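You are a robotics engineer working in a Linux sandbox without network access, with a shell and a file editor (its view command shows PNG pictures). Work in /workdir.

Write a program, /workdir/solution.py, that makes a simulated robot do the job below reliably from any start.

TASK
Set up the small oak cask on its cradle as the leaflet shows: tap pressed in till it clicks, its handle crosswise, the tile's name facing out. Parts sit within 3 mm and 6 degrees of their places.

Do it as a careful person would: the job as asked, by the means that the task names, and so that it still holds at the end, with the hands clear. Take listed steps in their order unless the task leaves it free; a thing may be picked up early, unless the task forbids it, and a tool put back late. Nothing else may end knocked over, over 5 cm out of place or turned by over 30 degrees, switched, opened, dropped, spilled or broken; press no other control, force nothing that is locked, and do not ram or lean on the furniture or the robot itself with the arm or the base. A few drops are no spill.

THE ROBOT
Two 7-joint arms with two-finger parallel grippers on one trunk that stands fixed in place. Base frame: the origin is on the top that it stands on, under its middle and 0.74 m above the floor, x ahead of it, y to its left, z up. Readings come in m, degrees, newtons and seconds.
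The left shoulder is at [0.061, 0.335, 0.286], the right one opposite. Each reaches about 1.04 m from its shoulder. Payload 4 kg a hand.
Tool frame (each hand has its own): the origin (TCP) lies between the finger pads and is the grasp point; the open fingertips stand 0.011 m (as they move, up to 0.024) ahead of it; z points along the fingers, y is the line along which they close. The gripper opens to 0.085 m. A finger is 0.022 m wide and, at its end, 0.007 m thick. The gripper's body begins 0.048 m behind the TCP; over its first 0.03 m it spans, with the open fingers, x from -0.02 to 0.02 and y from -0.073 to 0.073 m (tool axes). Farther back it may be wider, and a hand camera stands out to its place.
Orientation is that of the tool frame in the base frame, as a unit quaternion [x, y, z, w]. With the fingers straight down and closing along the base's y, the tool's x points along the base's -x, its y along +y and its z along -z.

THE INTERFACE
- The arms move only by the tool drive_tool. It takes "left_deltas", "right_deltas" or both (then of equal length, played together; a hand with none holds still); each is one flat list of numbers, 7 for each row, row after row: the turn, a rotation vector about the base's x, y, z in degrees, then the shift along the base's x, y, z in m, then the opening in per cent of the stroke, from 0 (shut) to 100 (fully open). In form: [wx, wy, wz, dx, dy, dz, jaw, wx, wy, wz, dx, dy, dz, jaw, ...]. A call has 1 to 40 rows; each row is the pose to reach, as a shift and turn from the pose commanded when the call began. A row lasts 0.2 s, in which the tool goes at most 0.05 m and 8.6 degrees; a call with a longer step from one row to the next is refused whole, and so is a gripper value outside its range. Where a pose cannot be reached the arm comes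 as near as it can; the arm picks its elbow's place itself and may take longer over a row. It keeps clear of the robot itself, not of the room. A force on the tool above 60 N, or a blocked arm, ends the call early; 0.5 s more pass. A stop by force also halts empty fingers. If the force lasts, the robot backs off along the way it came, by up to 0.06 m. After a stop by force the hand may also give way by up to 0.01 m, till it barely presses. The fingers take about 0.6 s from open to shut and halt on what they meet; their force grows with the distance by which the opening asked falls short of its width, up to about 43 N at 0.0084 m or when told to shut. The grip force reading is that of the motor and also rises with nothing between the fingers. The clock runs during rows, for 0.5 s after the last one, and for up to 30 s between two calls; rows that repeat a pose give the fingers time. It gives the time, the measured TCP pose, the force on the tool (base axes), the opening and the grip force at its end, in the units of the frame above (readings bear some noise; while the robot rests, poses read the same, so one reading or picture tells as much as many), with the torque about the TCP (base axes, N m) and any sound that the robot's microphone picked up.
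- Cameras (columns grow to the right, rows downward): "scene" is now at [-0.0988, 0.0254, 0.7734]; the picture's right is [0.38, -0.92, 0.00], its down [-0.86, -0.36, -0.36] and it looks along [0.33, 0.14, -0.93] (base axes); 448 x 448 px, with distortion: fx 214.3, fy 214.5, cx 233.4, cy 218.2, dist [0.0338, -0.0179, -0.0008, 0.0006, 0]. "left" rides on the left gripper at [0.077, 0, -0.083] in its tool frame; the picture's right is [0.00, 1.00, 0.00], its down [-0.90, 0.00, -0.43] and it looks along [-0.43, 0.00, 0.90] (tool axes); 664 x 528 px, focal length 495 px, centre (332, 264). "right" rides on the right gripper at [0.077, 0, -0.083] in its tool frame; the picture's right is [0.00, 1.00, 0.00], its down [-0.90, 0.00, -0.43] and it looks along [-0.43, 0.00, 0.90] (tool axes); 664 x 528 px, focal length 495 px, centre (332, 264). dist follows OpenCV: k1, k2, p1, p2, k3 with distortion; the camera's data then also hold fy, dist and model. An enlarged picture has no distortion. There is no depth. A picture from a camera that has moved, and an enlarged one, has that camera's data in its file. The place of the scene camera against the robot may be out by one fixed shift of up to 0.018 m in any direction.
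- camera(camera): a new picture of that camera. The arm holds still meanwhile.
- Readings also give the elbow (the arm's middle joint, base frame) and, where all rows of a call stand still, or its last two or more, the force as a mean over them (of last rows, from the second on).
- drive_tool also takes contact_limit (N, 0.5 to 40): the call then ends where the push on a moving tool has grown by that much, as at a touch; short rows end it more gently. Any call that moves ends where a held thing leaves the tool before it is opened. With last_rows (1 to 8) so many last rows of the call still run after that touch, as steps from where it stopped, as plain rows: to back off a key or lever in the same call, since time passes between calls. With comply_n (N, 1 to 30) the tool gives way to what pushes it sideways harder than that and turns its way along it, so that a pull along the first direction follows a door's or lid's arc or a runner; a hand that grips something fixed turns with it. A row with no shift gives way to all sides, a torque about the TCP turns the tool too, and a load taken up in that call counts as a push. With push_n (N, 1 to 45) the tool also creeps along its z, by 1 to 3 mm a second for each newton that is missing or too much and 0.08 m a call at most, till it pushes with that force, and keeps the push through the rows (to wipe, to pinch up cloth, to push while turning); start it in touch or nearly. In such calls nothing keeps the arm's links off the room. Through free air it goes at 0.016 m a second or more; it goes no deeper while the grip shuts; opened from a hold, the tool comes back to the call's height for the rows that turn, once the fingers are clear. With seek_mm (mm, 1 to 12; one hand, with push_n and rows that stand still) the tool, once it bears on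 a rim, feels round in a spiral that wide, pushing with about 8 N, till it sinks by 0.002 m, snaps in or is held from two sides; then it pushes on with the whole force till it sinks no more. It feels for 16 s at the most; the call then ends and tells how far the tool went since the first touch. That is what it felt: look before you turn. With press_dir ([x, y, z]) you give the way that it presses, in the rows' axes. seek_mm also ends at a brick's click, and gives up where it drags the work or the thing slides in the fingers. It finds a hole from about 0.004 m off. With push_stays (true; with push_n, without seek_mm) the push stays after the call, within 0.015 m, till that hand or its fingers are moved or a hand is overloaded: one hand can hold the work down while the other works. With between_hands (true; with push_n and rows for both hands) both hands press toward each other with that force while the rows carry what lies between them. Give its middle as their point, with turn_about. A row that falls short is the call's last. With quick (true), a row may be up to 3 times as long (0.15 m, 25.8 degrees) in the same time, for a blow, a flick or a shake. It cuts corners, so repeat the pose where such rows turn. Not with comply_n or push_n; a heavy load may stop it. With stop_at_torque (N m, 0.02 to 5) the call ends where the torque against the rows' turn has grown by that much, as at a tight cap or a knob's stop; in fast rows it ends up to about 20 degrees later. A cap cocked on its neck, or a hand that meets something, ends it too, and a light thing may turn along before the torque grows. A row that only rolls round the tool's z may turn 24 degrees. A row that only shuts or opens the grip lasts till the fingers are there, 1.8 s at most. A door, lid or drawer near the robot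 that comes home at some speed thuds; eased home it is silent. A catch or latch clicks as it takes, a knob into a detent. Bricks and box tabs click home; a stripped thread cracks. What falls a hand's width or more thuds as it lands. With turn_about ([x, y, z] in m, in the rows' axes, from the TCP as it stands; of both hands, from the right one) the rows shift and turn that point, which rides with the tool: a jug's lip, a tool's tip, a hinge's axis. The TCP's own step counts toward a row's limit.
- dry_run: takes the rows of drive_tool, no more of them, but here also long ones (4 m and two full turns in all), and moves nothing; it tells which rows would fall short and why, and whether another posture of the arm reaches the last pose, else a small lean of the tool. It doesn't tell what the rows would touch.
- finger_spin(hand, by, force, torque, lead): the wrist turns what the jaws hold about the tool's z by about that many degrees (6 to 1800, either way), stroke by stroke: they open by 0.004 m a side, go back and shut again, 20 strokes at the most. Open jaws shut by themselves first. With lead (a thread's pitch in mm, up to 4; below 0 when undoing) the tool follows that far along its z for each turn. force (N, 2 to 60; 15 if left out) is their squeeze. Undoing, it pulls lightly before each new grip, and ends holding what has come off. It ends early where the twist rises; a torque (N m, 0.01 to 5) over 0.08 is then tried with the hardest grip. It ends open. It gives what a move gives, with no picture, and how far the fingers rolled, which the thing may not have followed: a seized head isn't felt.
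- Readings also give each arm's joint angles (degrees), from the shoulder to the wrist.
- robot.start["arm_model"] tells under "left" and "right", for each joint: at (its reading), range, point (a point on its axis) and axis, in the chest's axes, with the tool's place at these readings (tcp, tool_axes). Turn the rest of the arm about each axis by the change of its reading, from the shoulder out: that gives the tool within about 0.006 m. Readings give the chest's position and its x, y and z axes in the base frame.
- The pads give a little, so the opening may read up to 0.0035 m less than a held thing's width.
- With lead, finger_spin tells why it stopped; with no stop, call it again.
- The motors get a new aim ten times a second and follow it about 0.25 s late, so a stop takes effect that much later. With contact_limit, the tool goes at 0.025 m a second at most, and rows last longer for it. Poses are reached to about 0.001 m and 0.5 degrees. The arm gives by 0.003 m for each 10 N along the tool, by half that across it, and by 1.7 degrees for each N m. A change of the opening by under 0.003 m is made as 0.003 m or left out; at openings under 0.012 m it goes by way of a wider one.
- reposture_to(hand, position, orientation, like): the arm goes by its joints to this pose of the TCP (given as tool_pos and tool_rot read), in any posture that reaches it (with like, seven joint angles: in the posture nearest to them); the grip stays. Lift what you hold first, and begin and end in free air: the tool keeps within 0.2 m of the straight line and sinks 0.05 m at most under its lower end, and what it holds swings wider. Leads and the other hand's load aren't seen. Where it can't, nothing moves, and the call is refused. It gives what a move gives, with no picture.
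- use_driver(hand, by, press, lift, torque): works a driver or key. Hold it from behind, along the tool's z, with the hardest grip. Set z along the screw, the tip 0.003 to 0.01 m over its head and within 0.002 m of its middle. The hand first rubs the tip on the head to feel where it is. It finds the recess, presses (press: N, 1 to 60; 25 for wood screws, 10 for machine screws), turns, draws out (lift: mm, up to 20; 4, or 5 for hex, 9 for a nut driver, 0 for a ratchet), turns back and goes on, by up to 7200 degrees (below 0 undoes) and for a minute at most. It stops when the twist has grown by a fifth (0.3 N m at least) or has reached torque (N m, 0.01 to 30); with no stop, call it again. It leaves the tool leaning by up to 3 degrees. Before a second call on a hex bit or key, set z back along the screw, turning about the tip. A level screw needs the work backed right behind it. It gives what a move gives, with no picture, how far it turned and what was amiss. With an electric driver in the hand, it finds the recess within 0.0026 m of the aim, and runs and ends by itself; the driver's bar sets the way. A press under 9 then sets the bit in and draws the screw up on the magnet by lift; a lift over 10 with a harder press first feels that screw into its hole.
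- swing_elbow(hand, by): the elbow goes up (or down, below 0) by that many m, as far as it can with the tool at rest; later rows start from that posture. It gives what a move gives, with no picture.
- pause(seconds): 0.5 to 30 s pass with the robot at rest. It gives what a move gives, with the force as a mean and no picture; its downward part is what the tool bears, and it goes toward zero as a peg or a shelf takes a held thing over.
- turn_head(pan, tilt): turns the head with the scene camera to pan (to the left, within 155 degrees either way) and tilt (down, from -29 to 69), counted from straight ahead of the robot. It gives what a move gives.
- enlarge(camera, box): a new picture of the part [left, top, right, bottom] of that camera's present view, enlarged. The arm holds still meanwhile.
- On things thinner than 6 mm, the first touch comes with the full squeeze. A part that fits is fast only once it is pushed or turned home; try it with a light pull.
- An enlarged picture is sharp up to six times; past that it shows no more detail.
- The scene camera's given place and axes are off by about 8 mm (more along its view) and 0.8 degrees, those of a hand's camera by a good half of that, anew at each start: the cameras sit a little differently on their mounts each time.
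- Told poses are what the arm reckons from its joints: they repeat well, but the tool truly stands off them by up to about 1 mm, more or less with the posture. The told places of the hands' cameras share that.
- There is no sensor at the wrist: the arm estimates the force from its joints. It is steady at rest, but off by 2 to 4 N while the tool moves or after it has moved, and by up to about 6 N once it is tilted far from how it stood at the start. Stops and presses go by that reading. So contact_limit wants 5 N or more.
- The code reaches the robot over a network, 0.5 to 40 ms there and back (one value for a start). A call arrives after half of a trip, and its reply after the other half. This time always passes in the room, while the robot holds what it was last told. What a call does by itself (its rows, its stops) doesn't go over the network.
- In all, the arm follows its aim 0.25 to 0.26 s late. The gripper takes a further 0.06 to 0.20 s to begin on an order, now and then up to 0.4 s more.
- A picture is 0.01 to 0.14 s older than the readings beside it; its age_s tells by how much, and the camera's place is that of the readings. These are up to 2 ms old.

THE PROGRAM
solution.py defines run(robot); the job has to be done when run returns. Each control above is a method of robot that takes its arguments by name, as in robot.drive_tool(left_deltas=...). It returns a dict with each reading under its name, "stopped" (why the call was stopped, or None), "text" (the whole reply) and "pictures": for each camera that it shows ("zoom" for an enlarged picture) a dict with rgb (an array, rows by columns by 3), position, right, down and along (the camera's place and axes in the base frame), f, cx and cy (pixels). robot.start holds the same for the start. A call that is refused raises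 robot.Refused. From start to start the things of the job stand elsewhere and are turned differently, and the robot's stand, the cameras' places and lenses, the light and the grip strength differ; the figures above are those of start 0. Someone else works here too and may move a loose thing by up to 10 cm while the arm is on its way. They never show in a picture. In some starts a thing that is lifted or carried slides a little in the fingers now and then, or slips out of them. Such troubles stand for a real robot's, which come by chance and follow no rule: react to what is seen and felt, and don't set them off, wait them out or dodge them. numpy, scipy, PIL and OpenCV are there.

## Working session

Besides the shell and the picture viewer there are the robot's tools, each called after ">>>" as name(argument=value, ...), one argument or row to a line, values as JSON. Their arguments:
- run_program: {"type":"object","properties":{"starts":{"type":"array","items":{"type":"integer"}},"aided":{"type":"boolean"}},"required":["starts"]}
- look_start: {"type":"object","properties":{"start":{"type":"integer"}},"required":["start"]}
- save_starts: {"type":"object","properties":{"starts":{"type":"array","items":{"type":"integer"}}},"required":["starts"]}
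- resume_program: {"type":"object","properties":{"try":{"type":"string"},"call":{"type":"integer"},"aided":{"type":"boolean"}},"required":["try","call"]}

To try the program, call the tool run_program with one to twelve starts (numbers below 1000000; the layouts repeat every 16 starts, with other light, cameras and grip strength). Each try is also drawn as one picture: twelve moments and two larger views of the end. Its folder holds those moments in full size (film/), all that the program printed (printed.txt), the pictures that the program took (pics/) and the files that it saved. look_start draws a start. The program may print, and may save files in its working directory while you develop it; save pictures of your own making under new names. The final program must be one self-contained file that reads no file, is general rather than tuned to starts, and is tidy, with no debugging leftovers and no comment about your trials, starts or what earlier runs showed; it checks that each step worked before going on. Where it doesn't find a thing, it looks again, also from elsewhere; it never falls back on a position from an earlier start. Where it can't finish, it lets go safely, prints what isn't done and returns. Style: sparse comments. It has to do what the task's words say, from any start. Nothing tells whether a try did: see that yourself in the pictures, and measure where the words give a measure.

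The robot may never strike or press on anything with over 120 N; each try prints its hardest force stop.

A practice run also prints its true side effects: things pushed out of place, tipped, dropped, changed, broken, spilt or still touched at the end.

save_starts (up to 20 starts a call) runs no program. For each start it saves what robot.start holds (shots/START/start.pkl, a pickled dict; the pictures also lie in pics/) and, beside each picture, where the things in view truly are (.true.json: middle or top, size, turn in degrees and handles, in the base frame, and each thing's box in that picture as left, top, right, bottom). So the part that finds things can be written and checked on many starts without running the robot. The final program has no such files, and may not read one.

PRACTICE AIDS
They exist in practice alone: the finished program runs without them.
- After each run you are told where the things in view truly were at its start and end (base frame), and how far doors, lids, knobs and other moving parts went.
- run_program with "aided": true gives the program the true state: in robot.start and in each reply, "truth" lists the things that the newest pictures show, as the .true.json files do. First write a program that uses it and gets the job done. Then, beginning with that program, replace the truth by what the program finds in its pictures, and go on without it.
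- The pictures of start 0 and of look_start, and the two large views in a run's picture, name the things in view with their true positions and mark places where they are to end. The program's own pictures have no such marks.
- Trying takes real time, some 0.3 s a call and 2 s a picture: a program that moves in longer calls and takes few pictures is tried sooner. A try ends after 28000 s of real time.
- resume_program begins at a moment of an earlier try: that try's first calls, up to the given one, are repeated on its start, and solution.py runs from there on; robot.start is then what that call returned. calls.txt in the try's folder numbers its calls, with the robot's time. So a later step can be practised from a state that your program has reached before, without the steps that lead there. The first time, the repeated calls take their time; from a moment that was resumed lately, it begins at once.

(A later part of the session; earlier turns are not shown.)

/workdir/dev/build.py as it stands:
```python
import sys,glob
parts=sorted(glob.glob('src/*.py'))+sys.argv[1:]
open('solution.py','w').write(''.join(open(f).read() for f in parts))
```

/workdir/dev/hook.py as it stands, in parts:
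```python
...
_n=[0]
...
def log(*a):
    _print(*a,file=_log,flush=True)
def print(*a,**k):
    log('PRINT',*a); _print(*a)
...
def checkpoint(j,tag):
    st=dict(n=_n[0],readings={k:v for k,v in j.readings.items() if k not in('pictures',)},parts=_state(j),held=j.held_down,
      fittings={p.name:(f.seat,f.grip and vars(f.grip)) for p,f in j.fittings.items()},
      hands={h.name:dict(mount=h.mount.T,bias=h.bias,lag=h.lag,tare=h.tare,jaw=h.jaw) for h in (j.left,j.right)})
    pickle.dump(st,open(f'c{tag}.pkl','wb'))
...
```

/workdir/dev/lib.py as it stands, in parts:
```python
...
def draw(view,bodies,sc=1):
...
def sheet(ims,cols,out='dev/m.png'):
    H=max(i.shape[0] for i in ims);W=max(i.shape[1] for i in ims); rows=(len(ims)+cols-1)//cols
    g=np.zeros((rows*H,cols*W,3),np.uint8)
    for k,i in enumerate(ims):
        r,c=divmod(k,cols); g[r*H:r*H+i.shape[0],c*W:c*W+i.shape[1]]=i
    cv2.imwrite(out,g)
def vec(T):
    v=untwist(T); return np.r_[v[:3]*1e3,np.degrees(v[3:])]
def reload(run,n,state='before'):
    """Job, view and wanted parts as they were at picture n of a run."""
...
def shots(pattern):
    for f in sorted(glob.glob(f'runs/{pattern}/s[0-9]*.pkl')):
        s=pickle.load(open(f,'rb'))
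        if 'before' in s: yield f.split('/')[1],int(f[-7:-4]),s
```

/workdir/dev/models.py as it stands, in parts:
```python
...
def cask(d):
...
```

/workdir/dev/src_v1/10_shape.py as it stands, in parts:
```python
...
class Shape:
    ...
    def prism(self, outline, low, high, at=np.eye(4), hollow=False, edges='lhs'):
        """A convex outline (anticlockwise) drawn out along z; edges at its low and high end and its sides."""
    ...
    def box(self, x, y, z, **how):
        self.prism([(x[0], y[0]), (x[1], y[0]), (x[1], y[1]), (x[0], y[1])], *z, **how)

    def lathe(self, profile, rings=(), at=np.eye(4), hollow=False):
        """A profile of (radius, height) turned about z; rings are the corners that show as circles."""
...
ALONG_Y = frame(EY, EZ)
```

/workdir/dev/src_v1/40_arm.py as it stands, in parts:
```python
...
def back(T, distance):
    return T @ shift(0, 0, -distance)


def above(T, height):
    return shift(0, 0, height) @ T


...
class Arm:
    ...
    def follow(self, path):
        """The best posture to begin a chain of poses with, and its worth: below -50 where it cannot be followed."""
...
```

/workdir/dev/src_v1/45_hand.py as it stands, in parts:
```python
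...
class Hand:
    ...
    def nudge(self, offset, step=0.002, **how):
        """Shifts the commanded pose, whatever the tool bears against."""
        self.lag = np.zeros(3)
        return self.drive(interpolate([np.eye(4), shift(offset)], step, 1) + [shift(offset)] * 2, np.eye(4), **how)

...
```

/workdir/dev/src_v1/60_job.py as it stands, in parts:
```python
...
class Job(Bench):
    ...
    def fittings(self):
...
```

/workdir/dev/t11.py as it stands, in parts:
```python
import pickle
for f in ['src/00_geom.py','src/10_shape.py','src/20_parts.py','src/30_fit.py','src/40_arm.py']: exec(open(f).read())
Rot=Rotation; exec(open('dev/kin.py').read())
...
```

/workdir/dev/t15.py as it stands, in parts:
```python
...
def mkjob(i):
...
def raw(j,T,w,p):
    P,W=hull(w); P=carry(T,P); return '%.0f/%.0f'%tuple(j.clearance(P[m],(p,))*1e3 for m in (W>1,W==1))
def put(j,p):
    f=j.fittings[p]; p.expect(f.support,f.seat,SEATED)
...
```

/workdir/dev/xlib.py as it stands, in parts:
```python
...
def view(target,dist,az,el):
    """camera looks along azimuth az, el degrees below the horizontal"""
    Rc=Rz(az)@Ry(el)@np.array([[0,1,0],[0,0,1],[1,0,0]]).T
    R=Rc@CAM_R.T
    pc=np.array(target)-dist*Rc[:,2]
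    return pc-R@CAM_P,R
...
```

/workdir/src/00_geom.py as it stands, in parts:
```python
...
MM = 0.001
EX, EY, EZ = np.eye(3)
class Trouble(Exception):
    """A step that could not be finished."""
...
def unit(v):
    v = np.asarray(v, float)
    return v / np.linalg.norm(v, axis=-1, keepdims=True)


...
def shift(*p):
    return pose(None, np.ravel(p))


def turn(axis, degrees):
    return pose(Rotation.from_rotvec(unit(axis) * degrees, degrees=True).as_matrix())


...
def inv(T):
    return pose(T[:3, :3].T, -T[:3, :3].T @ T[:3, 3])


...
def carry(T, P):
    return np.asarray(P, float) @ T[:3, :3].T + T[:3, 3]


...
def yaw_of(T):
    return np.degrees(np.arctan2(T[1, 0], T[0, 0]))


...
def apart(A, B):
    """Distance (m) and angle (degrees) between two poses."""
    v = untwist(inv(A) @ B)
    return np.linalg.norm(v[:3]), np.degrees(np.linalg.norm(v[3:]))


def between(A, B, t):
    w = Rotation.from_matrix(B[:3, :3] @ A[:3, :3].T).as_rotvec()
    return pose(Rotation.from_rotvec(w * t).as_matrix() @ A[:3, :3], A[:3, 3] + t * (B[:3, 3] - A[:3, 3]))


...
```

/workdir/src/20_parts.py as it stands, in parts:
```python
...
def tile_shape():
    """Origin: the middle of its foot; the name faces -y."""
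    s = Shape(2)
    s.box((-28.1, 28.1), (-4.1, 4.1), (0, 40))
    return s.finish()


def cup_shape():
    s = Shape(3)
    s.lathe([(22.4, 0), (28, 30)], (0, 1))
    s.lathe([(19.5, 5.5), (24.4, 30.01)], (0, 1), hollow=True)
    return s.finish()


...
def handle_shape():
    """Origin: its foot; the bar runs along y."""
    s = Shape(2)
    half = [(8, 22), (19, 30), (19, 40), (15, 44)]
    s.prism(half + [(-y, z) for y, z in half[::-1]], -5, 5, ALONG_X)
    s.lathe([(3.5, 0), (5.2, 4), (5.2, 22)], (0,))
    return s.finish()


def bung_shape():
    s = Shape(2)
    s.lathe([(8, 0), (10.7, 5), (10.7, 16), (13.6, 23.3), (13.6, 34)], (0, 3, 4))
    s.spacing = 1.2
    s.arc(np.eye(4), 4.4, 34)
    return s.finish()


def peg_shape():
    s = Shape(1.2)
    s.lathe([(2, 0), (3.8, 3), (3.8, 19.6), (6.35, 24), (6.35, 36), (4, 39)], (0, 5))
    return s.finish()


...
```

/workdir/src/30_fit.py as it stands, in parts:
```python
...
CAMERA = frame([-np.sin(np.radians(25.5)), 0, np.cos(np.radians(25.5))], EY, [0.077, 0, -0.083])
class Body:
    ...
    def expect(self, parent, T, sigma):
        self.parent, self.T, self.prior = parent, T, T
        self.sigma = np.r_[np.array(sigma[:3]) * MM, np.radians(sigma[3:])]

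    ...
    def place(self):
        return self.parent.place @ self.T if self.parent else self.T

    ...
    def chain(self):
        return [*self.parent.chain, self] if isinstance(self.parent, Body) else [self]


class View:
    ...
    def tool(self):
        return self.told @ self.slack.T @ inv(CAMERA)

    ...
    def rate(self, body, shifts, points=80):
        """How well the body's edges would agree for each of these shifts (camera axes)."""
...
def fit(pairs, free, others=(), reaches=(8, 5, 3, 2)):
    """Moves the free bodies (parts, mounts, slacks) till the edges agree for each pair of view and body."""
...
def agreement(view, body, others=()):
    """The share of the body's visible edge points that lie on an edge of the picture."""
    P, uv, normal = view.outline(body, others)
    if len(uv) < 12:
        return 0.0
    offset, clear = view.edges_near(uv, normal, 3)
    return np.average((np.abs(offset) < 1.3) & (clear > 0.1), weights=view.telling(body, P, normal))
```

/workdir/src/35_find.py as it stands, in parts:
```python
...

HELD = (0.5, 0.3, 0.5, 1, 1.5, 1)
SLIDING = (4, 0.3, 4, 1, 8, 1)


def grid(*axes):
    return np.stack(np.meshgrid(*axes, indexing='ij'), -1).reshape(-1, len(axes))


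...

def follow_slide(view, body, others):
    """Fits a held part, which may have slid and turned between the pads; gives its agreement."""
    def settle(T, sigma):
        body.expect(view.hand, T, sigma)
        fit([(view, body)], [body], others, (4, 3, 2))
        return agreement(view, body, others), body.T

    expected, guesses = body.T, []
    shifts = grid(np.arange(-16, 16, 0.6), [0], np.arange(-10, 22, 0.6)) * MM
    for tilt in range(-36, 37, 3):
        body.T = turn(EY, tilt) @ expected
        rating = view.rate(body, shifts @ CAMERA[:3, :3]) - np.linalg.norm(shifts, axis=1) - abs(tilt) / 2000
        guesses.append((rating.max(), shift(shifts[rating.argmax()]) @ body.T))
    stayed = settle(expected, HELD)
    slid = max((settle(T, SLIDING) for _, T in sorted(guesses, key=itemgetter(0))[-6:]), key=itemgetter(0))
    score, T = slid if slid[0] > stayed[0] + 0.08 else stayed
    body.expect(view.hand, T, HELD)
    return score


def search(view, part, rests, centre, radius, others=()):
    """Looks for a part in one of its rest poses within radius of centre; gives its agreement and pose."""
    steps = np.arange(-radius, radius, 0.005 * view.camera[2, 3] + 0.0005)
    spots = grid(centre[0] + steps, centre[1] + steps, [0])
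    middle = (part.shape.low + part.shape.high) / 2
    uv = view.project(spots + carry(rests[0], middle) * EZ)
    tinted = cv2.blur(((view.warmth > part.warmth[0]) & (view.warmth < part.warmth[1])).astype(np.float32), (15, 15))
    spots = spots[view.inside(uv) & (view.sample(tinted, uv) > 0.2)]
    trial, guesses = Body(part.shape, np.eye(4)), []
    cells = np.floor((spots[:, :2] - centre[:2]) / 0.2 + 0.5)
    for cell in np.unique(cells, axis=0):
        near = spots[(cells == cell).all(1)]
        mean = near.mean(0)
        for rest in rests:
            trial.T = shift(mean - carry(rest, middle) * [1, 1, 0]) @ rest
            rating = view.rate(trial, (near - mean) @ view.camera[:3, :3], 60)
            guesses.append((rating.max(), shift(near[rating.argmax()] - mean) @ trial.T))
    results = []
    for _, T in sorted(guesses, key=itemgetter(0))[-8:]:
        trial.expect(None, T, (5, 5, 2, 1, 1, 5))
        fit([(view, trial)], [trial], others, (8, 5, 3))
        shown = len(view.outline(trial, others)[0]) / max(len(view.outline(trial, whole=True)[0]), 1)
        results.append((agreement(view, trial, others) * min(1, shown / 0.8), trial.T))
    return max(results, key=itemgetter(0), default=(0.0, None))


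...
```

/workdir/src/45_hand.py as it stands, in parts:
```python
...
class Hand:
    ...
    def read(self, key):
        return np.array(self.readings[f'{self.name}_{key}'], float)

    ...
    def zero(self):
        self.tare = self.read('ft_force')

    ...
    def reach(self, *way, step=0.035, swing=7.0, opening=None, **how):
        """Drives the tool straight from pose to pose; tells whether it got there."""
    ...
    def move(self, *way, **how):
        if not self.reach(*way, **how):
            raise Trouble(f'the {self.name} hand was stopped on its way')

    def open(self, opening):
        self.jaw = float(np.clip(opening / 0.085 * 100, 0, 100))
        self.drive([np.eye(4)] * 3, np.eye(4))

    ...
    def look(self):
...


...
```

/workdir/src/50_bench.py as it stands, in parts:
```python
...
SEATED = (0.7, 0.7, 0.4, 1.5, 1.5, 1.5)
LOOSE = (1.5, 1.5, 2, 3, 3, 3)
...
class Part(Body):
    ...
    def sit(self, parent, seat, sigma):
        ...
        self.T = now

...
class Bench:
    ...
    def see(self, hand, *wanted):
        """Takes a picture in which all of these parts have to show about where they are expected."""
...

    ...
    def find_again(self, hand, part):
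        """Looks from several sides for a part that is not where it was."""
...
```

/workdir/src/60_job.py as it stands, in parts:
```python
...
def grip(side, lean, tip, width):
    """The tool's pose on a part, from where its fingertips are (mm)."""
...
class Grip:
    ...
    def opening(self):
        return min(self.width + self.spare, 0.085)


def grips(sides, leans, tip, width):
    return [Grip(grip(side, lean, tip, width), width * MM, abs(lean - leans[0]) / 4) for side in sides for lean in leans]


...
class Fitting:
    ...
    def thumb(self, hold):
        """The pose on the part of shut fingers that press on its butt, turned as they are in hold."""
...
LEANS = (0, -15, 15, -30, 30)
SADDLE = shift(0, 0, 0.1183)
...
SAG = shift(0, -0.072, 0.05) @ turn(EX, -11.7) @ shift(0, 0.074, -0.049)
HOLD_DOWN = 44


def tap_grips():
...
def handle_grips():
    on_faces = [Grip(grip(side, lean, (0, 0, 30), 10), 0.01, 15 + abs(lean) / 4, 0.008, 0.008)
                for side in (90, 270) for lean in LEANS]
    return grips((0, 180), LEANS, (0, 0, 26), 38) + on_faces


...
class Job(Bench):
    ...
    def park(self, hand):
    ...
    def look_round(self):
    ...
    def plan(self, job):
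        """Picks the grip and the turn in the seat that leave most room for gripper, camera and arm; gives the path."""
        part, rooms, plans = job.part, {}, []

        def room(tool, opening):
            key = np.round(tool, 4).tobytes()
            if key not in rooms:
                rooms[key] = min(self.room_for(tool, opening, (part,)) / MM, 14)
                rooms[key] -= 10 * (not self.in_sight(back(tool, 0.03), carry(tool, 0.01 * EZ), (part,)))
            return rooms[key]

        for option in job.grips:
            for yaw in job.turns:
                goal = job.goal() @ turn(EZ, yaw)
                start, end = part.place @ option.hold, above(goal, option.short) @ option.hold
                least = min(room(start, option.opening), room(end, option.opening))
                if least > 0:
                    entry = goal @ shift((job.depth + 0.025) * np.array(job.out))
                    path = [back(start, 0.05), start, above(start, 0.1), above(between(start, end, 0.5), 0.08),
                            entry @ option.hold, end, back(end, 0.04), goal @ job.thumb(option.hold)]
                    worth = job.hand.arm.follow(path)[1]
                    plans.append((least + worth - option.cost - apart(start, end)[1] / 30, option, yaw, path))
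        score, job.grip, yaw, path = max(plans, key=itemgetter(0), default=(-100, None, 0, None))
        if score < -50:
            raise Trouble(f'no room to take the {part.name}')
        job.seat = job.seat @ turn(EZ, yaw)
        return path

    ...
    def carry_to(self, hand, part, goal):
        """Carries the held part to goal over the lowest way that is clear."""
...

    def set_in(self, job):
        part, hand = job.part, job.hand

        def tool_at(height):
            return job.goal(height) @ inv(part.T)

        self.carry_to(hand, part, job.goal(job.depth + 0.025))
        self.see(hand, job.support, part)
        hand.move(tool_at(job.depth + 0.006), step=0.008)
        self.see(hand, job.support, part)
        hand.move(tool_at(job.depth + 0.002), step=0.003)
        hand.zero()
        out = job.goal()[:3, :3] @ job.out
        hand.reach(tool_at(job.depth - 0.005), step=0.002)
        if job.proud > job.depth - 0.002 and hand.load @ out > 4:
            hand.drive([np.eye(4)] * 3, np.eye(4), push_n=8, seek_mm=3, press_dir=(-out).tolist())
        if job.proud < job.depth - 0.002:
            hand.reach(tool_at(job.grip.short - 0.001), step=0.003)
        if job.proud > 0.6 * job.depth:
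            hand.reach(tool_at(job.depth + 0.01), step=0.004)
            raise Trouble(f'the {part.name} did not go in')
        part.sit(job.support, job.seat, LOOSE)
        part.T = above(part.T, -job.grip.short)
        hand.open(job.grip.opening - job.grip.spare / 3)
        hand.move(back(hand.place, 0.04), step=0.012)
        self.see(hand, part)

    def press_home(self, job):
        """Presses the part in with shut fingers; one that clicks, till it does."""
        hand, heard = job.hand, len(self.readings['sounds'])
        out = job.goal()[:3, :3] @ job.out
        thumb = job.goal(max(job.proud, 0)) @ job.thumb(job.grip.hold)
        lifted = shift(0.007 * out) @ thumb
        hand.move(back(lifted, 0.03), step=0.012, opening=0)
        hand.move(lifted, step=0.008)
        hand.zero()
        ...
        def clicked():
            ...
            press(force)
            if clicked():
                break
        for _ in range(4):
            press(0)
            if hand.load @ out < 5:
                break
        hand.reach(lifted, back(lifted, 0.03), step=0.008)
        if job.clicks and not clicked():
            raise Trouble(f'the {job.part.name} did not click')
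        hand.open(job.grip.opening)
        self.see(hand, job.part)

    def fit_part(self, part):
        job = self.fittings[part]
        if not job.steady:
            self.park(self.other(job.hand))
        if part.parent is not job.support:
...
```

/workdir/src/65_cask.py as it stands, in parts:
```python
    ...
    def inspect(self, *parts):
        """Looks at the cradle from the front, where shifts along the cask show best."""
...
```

View /workdir/dev/m.png

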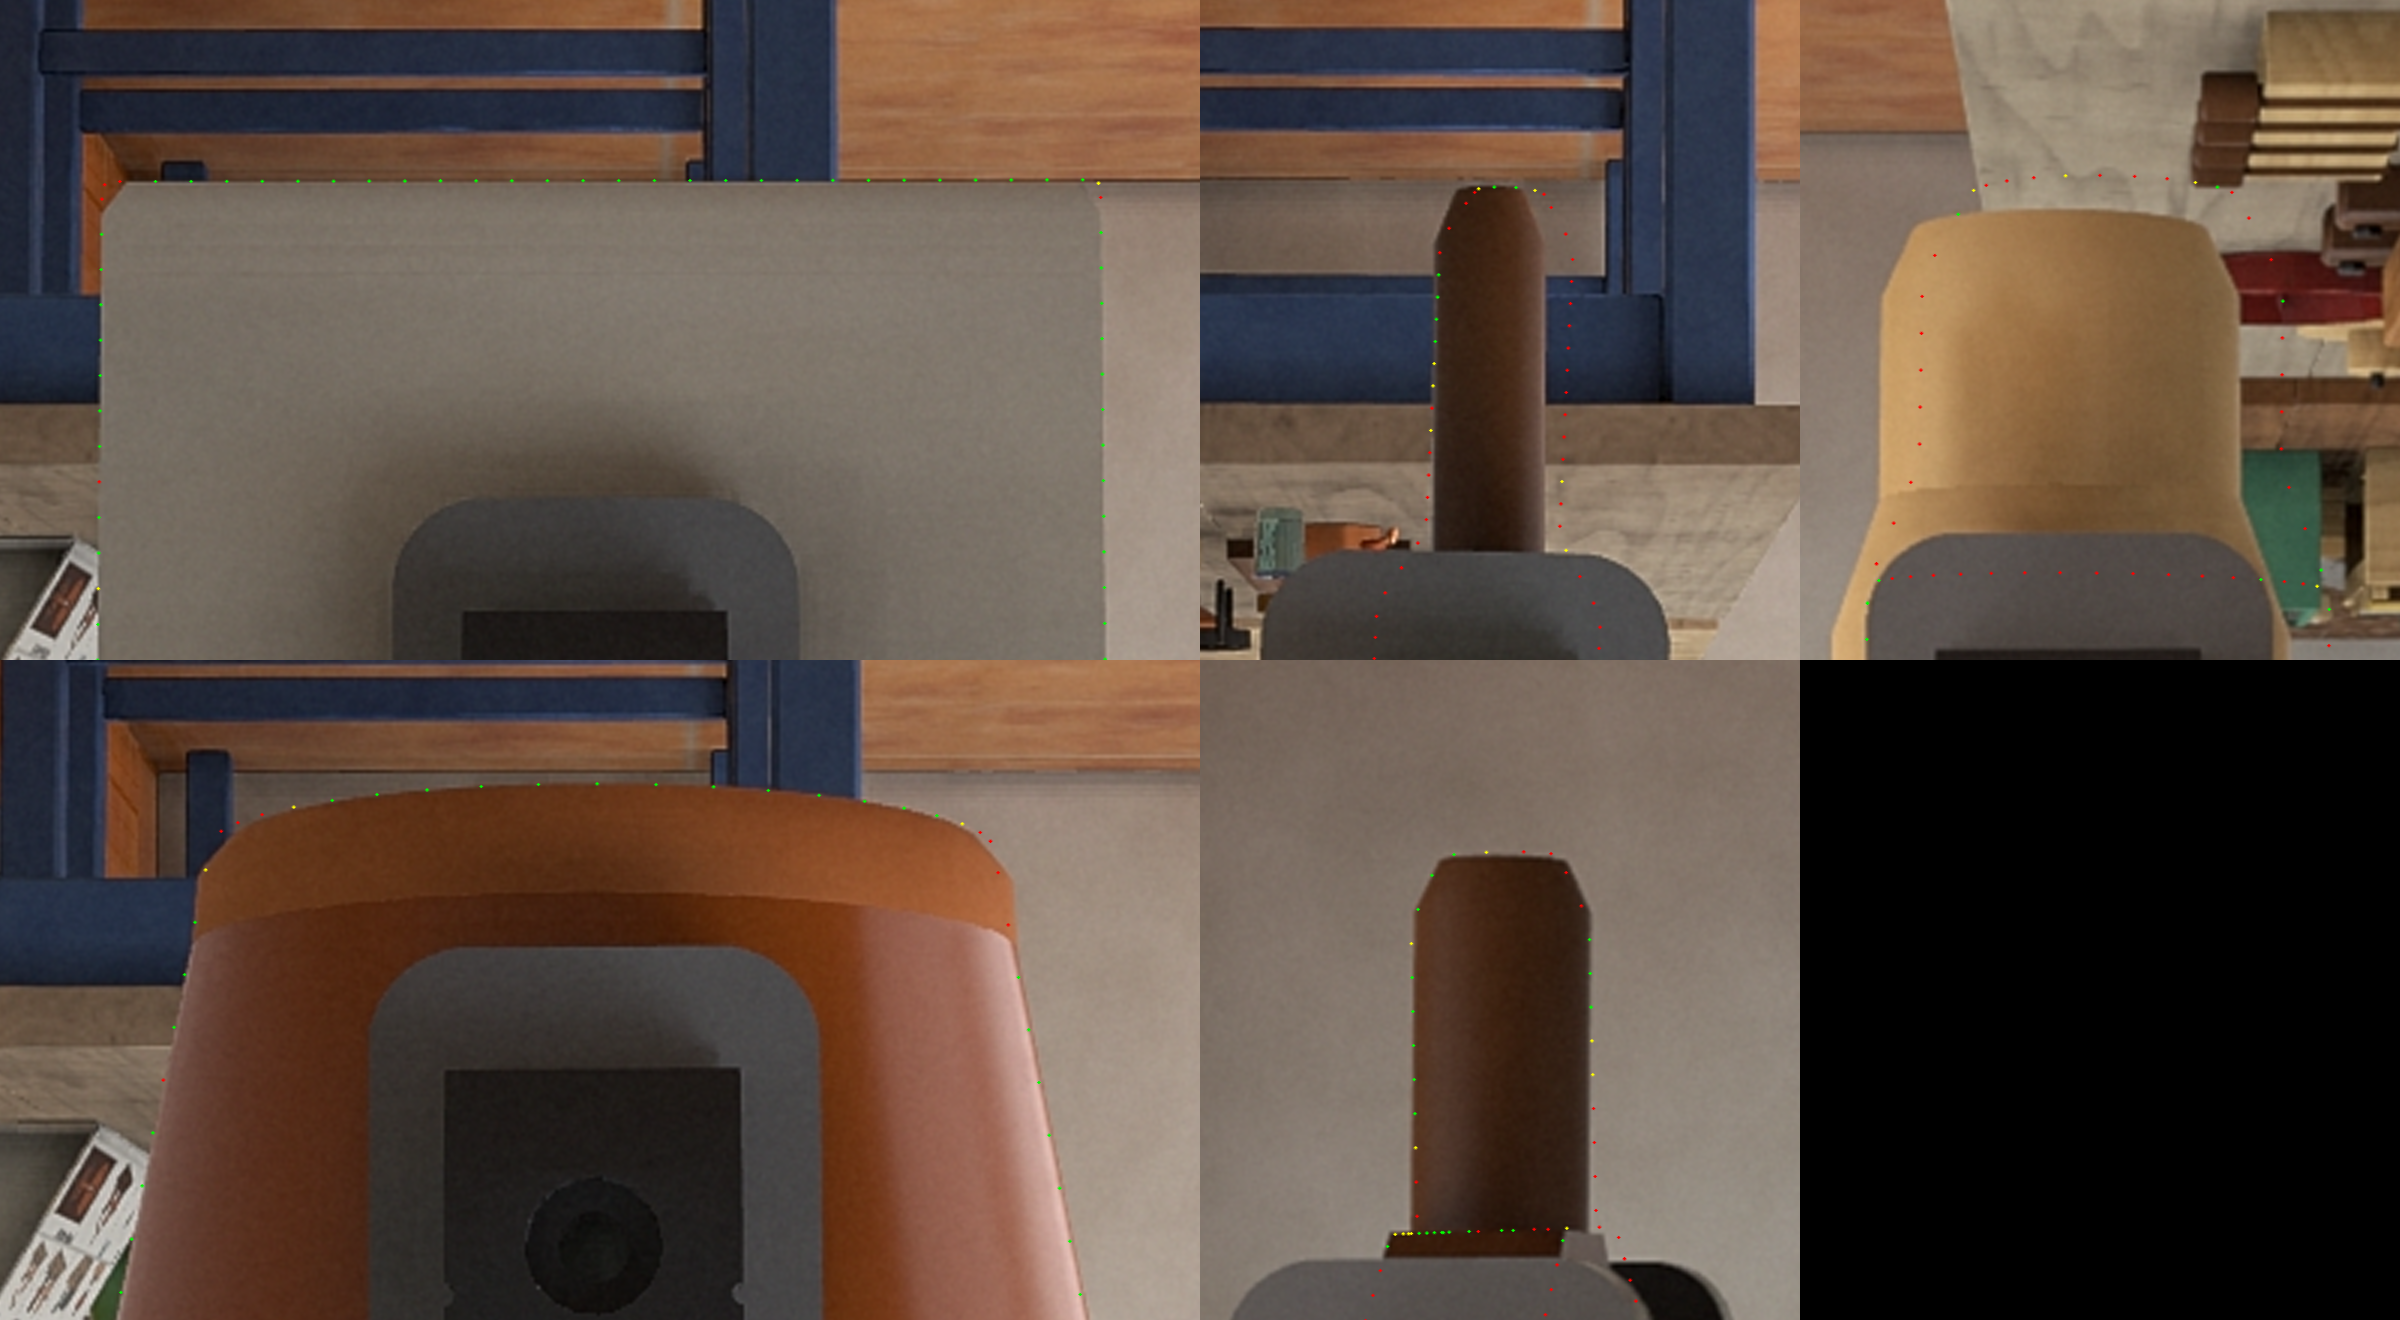

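```bash
cd /workdir && python3 - <<'E'
f='src/20_parts.py'; s=open(f).read()
s=s.replace("    s.box((-28.1, 28.1), (-4.1, 4.1), (0, 40))\n","    s.prism([(0, -26.8), (1.8, -28.1), (40, -28.1), (40, 28.1), (1.8, 28.1), (0, 26.8)], -4.05, 4.05, ALONG_Y)\n")
s=s.replace("s.lathe([(22.4, 0), (28, 30)], (0, 1))","s.lathe([(21.4, 0), (23.8, 3.2), (23.9, 6.9), (28, 30)], (0, 1, 2, 3))")
s=s.replace("s.lathe([(3.5, 0), (5.2, 4), (5.2, 22)], (0,))","s.lathe([(3.7, 0), (5.2, 3.1), (5.2, 22)], (0,))")
s=s.replace("[(8, 0), (10.7, 5), (10.7, 16),","[(8.5, 0), (10.6, 4.3), (10.6, 16),")
s=s.replace("[(2, 0), (3.8, 3), (3.8, 19.6),","[(1.95, 0), (3.2, 3.3), (3.2, 18.5),")
open(f,'w').write(s)
f='src/35_find.py'; s=open(f).read()
a=s.index('def follow_slide'); b=s.index('def search')
s=s[:a]+'''def follow_slide(view, body, others):
    """Fits a held part, which may have slid between the pads, most likely straight down; gives its agreement."""
    expected, down = body.T, -view.tool[2, :3]

    def doubt(shifts, degrees):
        sunk = np.maximum(shifts @ down, 0)
        return 20 * np.linalg.norm(shifts - np.multiply.outer(sunk, down), axis=-1) + 3 * sunk + degrees / 70

    def settle(T):
        body.expect(view.hand, T, HELD)
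        fit([(view, body)], [body], others, (4, 3, 2))
        moved, score = body.T @ inv(expected), agreement(view, body, others)
        return score - doubt(moved[:3, 3], apart(moved, np.eye(4))[1]), score, body.T

    shifts, guesses = grid(np.arange(-15, 15, 0.6), [0], np.arange(-5, 22, 0.6)) * MM, []
    for tilt in range(-16, 17, 2):
        body.T = turn(EY, tilt) @ expected
        rating = view.rate(body, shifts @ CAMERA[:3, :3]) - doubt(shifts, abs(tilt)) / 2
        guesses.append((rating.max(), shift(shifts[rating.argmax()]) @ body.T))
    starts = [expected, *(T for _, T in sorted(guesses, key=itemgetter(0))[-5:])]
    _, score, T = max(map(settle, starts), key=itemgetter(0))
    body.expect(view.hand, T, HELD)
    return score


'''+s[b:]
s=s.replace('''HELD = (0.5, 0.3, 0.5, 1, 1.5, 1)
SLIDING = (4, 0.3, 4, 1, 8, 1)
''','''HELD = (0.6, 0.3, 1.2, 1, 1.2, 1)
''')
open(f,'w').write(s)
E
cat > dev/t16.py <<'E'
exec(open('dev/lib.py').read())
ims=[]; last={}
for run,n,s in shots(sys.argv[1]):
    held=[w for w in s['wanted'] if s['before'][w]['parent'] in('left','right')]
    if held and held[0] in sys.argv[2:]:
        j,v,w=reload(run,n); p=[q for q in w if q.name==held[0]][0]
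        if p.parent is not v.hand: continue
        T0,p.T=last.get((run,p.name),(p.prior,p.prior)); t=time.time()
        a=follow_slide(v,p,j.parts); t=time.time()-t; T1=p.T; last[run,p.name]=T0,T1
        p.expect(v.hand,T1,(4,.3,4,1,8,1)); fit([(v,p)],[p],j.parts,(3,2,2,2)); 
        tip=[0.069,0,0] if p.name=='tap' else [0,0,0]
        def d(T): 
            D=T@inv(T0); return np.r_[(carry(T,tip)-carry(T0,tip))[[0,2]]*1e3,vec(D)[4]]
        print(run,n,p.name,'%.2f'%a,d(T1).round(1),'free %.2f'%agreement(v,p,j.parts),d(p.T).round(1),'%.1fs'%t)
        p.T=T1; ims.append(draw(v,[p],2)[160:1056,440:900])
sheet(ims[:16],8); 
E
python3 dev/t16.py '01[89]*' tile cup tap handle bung 'vent peg'
```

```text
018_start0 25 tile 0.95 [0.6 1.4 0.1] free 0.95 [0.7 1.3 0.1] 0.5s
018_start0 27 tile 0.95 [0.7 1.3 0.1] free 0.95 [0.7 1.3 0.2] 0.4s
018_start0 44 cup 0.86 [ 0.3 -0.4  0.3] free 0.83 [ 0.  -0.1  0.2] 0.5s
018_start0 46 cup 0.83 [ 0.4 -0.5  0.4] free 0.82 [ 0.  -0.1  0.2] 0.5s
018_start0 92 tap 0.71 [-0.9  0.2  0. ] free 0.71 [-0.9  0.1 -0.1] 0.4s
018_start0 94 tap 0.72 [-1.2  0.3 -0.3] free 0.72 [-1.3  0.2 -0.4] 0.4s
018_start2 25 tile 0.93 [-0.2 10.8 -0.6] free 0.93 [ 0.2 10.4 -0.3] 0.3s
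018_start2 27 tile 0.93 [-1.3 11.7 -1.3] free 0.82 [0.9 9.8 0.1] 0.4s
018_start3 25 tile 0.91 [ 0.1  4.7 -0.5] free 0.91 [-0.1  4.9 -0.6] 0.3s
018_start3 27 tile 0.92 [ 0.1  4.7 -0.6] free 0.92 [ 0.   4.7 -0.6] 0.4s
018_start3 44 cup 0.92 [-0.2  0.2 -0.2] free 0.91 [ 0. -0.  0.] 0.4s
018_start3 46 cup 0.93 [-0.2  0.2 -0.2] free 0.93 [ 0.1 -0.   0. ] 0.4s
018_start3 93 tap 0.75 [-7.3 13.7 -2.6] free 0.75 [-7.4 13.8 -3.4] 0.4s
018_start3 95 tap 0.73 [-10.6  18.7  -6. ] free 0.72 [-11.   19.   -7.3] 0.5s
018_start7 25 tile 0.86 [-0.2 -0.  -0.1] free 0.93 [ 0.2 -1.7 -0.7] 0.4s
018_start7 27 tile 0.88 [ 0.1 -1.  -0.4] free 0.93 [ 0.6 -2.4 -0.8] 0.4s
018_start7 44 cup 0.87 [-0.1  0.2 -0.2] free 0.84 [0.1 0.  0. ] 0.5s
018_start7 46 cup 0.89 [-0.3  0.3 -0.3] free 0.87 [ 0.1 -0.   0. ] 0.5s
018_start7 93 tap 0.73 [1.6 0.5 0.6] free 0.76 [1.7 0.5 1. ] 0.4s
018_start7 95 tap 0.67 [1.6 0.6 0.8] free 0.67 [1.6 0.7 1. ] 0.5s
019_start1 25 tile 0.89 [-0.2 -0.5 -0.3] free 0.90 [-0.3 -0.5 -0.4] 0.3s
019_start1 28 tile 0.92 [-0.4 -0.4 -0.4] free 0.92 [-0.4 -0.4 -0.4] 0.3s
019_start1 38 tile 0.94 [-0.3 -0.5 -0.4] free 0.94 [-0.3 -0.5 -0.3] 0.3s
019_start1 52 vent peg 0.71 [-0.2 -0.1 -0.3] free 0.71 [-0.5  0.3 -0.2] 0.3s
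019_start1 55 vent peg 0.72 [-0.2  0.  -0.1] free 0.69 [-0.4  0.2 -0.1] 0.3s
019_start1 65 vent peg 0.74 [-0.3  0.1 -0.1] free 0.69 [-0.5  0.5 -0.1] 0.3s
019_start1 79 cup 0.94 [-0.5  0.4 -0.3] free 0.93 [-0.2  0.1  0. ] 0.4s
019_start1 82 cup 0.93 [-0.3  0.2 -0.2] free 0.93 [-0.1  0.   0.1] 0.4s
019_start1 92 cup 0.94 [-0.4  0.3 -0.2] free 0.93 [-0.1  0.1  0.1] 0.4s
019_start1 107 bung 0.90 [ 0.7 -0.2  0.8] free 0.91 [ 0.7 -0.2  0.8] 0.3s
019_start1 110 bung 0.85 [ 0.7 -0.2  0.8] free 0.85 [ 0.7 -0.2  0.8] 0.4s
019_start1 120 bung 0.89 [ 0.7 -0.2  0.8] free 0.89 [ 0.7 -0.2  0.8] 0.4s
019_start1 134 handle 0.85 [ 0.1 -0.   0.1] free 0.85 [ 0.1 -0.   0.1] 0.4s
019_start1 137 handle 0.88 [ 0.2 -0.1 -0. ] free 0.88 [ 0.2 -0.1 -0. ] 0.4s
019_start1 147 handle 0.91 [-0.1  0.2  0. ] free 0.90 [ 0.  -0.1 -0.1] 0.4s
019_start1 162 tap 0.78 [0.4 0.  1.1] free 0.77 [0.3 0.2 0.9] 0.4s
019_start1 165 tap 0.84 [ 0.4 -0.1  0.9] free 0.84 [ 0.4 -0.1  0.9] 0.4s
```

```bash
cd /workdir && cat > dev/t18.py <<'E'
import sys; A=sys.argv[1:]; sys.argv=sys.argv[:1]; __name__='x'
exec(open('dev/t15.py').read())
for i in map(int,A):
    j=mkjob(i)
    for p in (j.tile,j.cup): put(j,p)
    j.cask.expect(j.cradle,SADDLE,SEATED); put(j,j.tap)
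    job=j.fittings[j.handle]; part=j.handle
    print(i,'handle',(part.place[:3,3]*1e3).round(),yaw_of(part.place).round())
    for side in (0,180):
      for lean in (0,-10,10,-20,20,-30,30,-40,40):
        hold=grip(side,lean,(0,0,26),38); start=part.place@hold
        w0=job.hand.arm.follow([back(start,0.05),start,above(start,0.1)])[1]
        if w0<-50: continue
        out=[]
        for yaw in (0,180):
            goal=job.goal()@turn(EZ,yaw); end=goal@hold
            path = [back(start, 0.05), start, above(start, 0.1), above(between(start, end, 0.5), 0.08), above(end,0.04), end, back(end, 0.04), goal @ job.thumb(hold)]
            out.append(f'{yaw_of(end):.0f}: room {raw(j,end,0.058,part)} w {job.hand.arm.follow(path)[1]:.0f} alone {job.hand.arm.follow(path[4:])[1]:.0f}')
        print('  ',side,lean,f'yaw {yaw_of(start):.0f} w {w0:.0f} room',raw(j,start,0.058,part),out)
E
python3 dev/t18.py 0 7 8
```

```text
0 handle [243. 448.  10.] 107.0
   0 10 yaw 107 w -0 room 15/30 ['-90: room 17/-5 w -108 alone 9', '90: room 17/26 w -106 alone -106']
   0 20 yaw 107 w 9 room 13/30 ['-90: room 14/-25 w -122 alone 15', '90: room 17/27 w -111 alone -111']
   0 30 yaw 107 w 15 room 11/26 ['-90: room 9/-45 w -137 alone 15', '90: room 17/27 w -112 alone -112']
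   0 -40 yaw 107 w 0 room 10/24 ['-90: room 17/27 w -110 alone -110', '90: room 5/-37 w 0 alone 12']
   0 40 yaw 107 w 14 room 10/17 ['-90: room 5/-57 w -153 alone 15', '90: room 17/27 w -110 alone -110']
   180 -10 yaw -73 w -0 room 15/30 ['90: room 17/6 w -108 alone 9', '-90: room 17/26 w -106 alone -106']
   180 -20 yaw -73 w 9 room 13/30 ['90: room 14/-3 w -122 alone 15', '-90: room 17/27 w -111 alone -111']
   180 -30 yaw -73 w 12 room 11/26 ['90: room 9/-19 w -137 alone 12', '-90: room 17/27 w -112 alone -112']
   180 -40 yaw -73 w 12 room 10/17 ['90: room 5/-37 w -153 alone 12', '-90: room 17/27 w -110 alone -110']
   180 40 yaw -73 w 2 room 10/13 ['90: room 17/27 w -110 alone -110', '-90: room 5/-57 w 2 alone 15']
7 handle [198. 466.  10.] 127.0
   0 30 yaw 127 w 7 room 11/26 ['-90: room 9/-45 w -138 alone 15', '90: room 17/27 w -104 alone -104']
   0 -40 yaw 127 w 3 room 10/24 ['-90: room 17/27 w -9 alone 1', '90: room 5/-37 w 3 alone 12']
   0 40 yaw 127 w 14 room 10/17 ['-90: room 5/-57 w -151 alone 15', '90: room 17/27 w 1 alone 1']
   180 -30 yaw -53 w 5 room 11/26 ['90: room 9/-19 w -138 alone 12', '-90: room 17/27 w -104 alone -104']
   180 -40 yaw -53 w 12 room 10/17 ['90: room 5/-37 w -151 alone 12', '-90: room 17/27 w -1 alone 1']
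   180 40 yaw -53 w 5 room 10/12 ['90: room 17/27 w 1 alone 1', '-90: room 5/-57 w 5 alone 15']
8 handle [274. 403.  10.] 128.0
   0 -10 yaw 128 w 4 room 15/30 ['-90: room 17/26 w -102 alone -102', '90: room 17/6 w 4 alone 15']
   0 -20 yaw 128 w 12 room 13/30 ['-90: room 17/27 w -110 alone -110', '90: room 14/-3 w 12 alone 15']
   0 -30 yaw 128 w 12 room 11/27 ['-90: room 17/27 w -116 alone -116', '90: room 9/-19 w 12 alone 12']
   0 -40 yaw 128 w 12 room 10/24 ['-90: room 17/27 w -118 alone -118', '90: room 5/-37 w 11 alone 12']
   0 40 yaw 128 w 0 room 10/17 ['-90: room 5/-57 w -137 alone 15', '90: room 17/27 w -118 alone -118']
   180 10 yaw -52 w 4 room 15/30 ['90: room 17/26 w -102 alone -102', '-90: room 17/-5 w 4 alone 15']
   180 20 yaw -52 w 14 room 13/30 ['90: room 17/27 w -110 alone -110', '-90: room 14/-25 w 14 alone 15']
   180 30 yaw -52 w 15 room 11/27 ['90: room 17/27 w -116 alone -116', '-90: room 9/-45 w 15 alone 15']
   180 -40 yaw -52 w -2 room 10/17 ['90: room 5/-37 w -137 alone 12', '-90: room 17/27 w -118 alone -118']
   180 40 yaw -52 w 15 room 10/13 ['90: room 17/27 w -118 alone -118', '-90: room 5/-57 w 15 alone 15']
```

```bash
cd /workdir && python3 - <<'E'
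f='src/60_job.py'; s=open(f).read()
s=s.replace('''        return min(self.width + self.spare, 0.085)
''','''        return min(self.width + self.spare, 0.085)

    @property
    def release(self):
        return self.opening - self.spare / 3
''')
s=s.replace("15 + abs(lean) / 4, 0.008, 0.008)\n                for side in (90, 270) for lean in LEANS]","15 + abs(lean) / 4, 0.0055, 0.01)\n                for side in (90, 270) for lean in range(-25, 26, 5)]")
s=s.replace("room(end, option.opening))","room(end, option.release))")
a=s.index("    def set_in(self, job):"); b=s.index("    def press_home")
s=s[:a]+'''    def try_in(self, job, nudge):
        """One gentle try at the seat, off the aim by nudge (mm along and across the camera's line of sight)."""
        part, hand = job.part, job.hand

        def tool_at(height, aside=(0, 0, 0)):
            return shift(aside) @ job.goal(height) @ inv(part.T)

        hand.move(tool_at(job.depth + 0.007), step=0.008)
        self.see(hand, job.support, part)
        out = job.goal()[:3, :3] @ job.out
        across = unit(np.cross(out, hand.place[:3, 0] + hand.place[:3, 2] / 2))
        aside = (nudge[0] * np.cross(across, out) + nudge[1] * across) * MM
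        hand.move(tool_at(job.depth + 0.002, aside), step=0.003)
        hand.zero()
        hand.reach(tool_at(max(job.depth - 0.007, -0.001), aside), step=0.002)
        if job.proud < job.depth - 0.002 and job.depth > 0.007 and hand.load @ out < 9:
            hand.reach(tool_at(job.grip.short - 0.001, aside / 2), step=0.003)
        return job.proud < job.grip.short + 0.4 * (job.depth - job.grip.short)

    def set_in(self, job):
        part, hand = job.part, job.hand
        self.carry_to(hand, part, job.goal(job.depth + 0.03))
        self.see(hand, job.support, part)
        if not any(self.try_in(job, nudge) for nudge in NUDGES):
            hand.move(job.goal(job.depth + 0.03) @ inv(part.T), step=0.008)
            raise Trouble(f'the {part.name} did not go in')
        part.sit(job.support, job.seat, LOOSE)
        part.T = above(part.T, -job.grip.short)
        hand.open(job.grip.release)
        hand.move(back(hand.place, 0.04), step=0.012)
        self.see(hand, part)

'''+s[b:]
s=s.replace("HOLD_DOWN = 44\n","HOLD_DOWN = 44\nNUDGES = ((0, 0), (0, 0), (2, 0), (-2, 0), (0, 1.2), (0, -1.2), (4, 0), (-4, 0))\n")
s=s.replace('''        if job.clicks and not clicked():
            raise Trouble(f'the {job.part.name} did not click')
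        hand.open(job.grip.opening)
''','''        hand.open(job.grip.opening)
        if job.clicks:
            if not clicked():
                raise Trouble(f'the {job.part.name} did not click')
            job.part.expect(job.support, job.seat, SEATED)
            job.clicks = job.force = 0
''')
open(f,'w').write(s)
E
cat > dev/e11.py <<'E'

def run(robot):
    j=Job(robot)
    j.look_round()
    log(vec(j.left.mount.T),vec(j.right.mount.T))
    steps=[lambda:j.fit_part(j.tile),lambda:j.fit_part(j.cup),j.seat_cask,lambda:j.fit_part(j.tap),lambda:j.fit_part(j.handle),j.centre_cask,
           lambda:j.fit_part(j.bung),lambda:j.fit_part(j.peg),lambda:j.inspect(*j.fittings),lambda:j.park(j.left)]
    for step in steps:
        for k in range(3):
            try:
                step(); break
            except Trouble as e:
                print('TROUBLE',_n[0],e)
                held=[p for p in j.parts if isinstance(p.parent,Hand)]
                if isinstance(e,Missing) and e.part not in held and k<2:
                    hand=held[0].parent if held else (j.left if e.part.place[1,3]>0.25 else j.right)
                    try:
                        j.find_again(hand,e.part.chain[0]); continue
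                    except Trouble as e: print('TROUBLE',_n[0],e)
                checkpoint(j,'end')
                for h in (j.left,j.right): h.look()
                return
E
python3 dev/build.py dev/hook.py dev/e11.py; python3 dev/t15.py 0 7 8
```

```text
0 tile 103>90 L15 11/23 11/5 w15 | cup 65>60 L15 16/21 17/30 w15 | cask 40 room 8 w 6 | tap 111>94 L21 R-15 2/19 7/1 w10 | ndle 17>-0 L15 15/20 21/2 w15 | bung 47>60 L15 13/30 10/29 w15 |  peg 103>90 15/25 8/27 w15
7 tile -92>-90 13/30 13/16 w11 | cup 69>60 18/30 19/23 w15 | cask 15 room 8 w 9 | tap -53>-90 L45 3/2 29/30 w-0 | ndle 37>-0 L15 15/20 21/2 w14 | bung 67>60 L15 13/30 10/29 w15 |  peg 118>120 15/30 8/27 w15
8 tile 74>90 L30 8/22 8/4 w15 | cup 106>120 18/30 19/23 w15 | cask 15 room 5 w 2 | tap 132>94 L21 R-15 2/19 7/1 w11 | ndle 128>90 L15 14/30 17/1 w8 | bung 38>30 L15 13/30 8/27 w15 |  peg 104>90 L15 13/24 6/24 w15
```

```bash
cd /workdir && python3 - <<'E'
f='src/60_job.py'; s=open(f).read()
s=s.replace("return grips((0, 180), LEANS, (0, 0, 26), 38) + on_faces","return grips((0, 180), (*LEANS, -10, 10), (0, 0, 26), 38) + on_faces")
s=s.replace("plans.append((least + worth","plans.append((least + 2 * min(least, 4) + worth")
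open(f,'w').write(s)
E
python3 dev/build.py dev/hook.py dev/e11.py; python3 dev/t15.py 0 7 8
```

```text
0 tile 103>90 L15 11/23 11/5 w15 | cup 65>60 L15 16/21 17/30 w15 | cask 40 room 8 w 6 | tap 112>95 L25 R-15 1/17 5/4 w9 | ndle 17>-0 L15 15/20 21/2 w15 | bung 47>60 L15 13/30 10/29 w15 |  peg 103>90 15/25 8/27 w15
7 tile -92>-90 13/30 13/16 w11 | cup 69>60 18/30 19/23 w15 | cask 15 room 8 w 9 | tap 132>95 L25 R-15 1/17 5/4 w9 | ndle 37>-0 L15 15/20 21/2 w14 | bung 67>60 L15 13/30 10/29 w15 |  peg 118>120 15/30 8/27 w15
8 tile 74>90 L30 8/22 8/4 w15 | cup 106>120 18/30 19/23 w15 | cask 15 room 5 w 2 | tap 132>94 L21 R-15 2/19 7/1 w11 | ndle 128>90 L10 15/30 17/6 w4 | bung 38>30 L15 13/30 8/27 w15 |  peg 104>90 L15 13/24 6/24 w15
```

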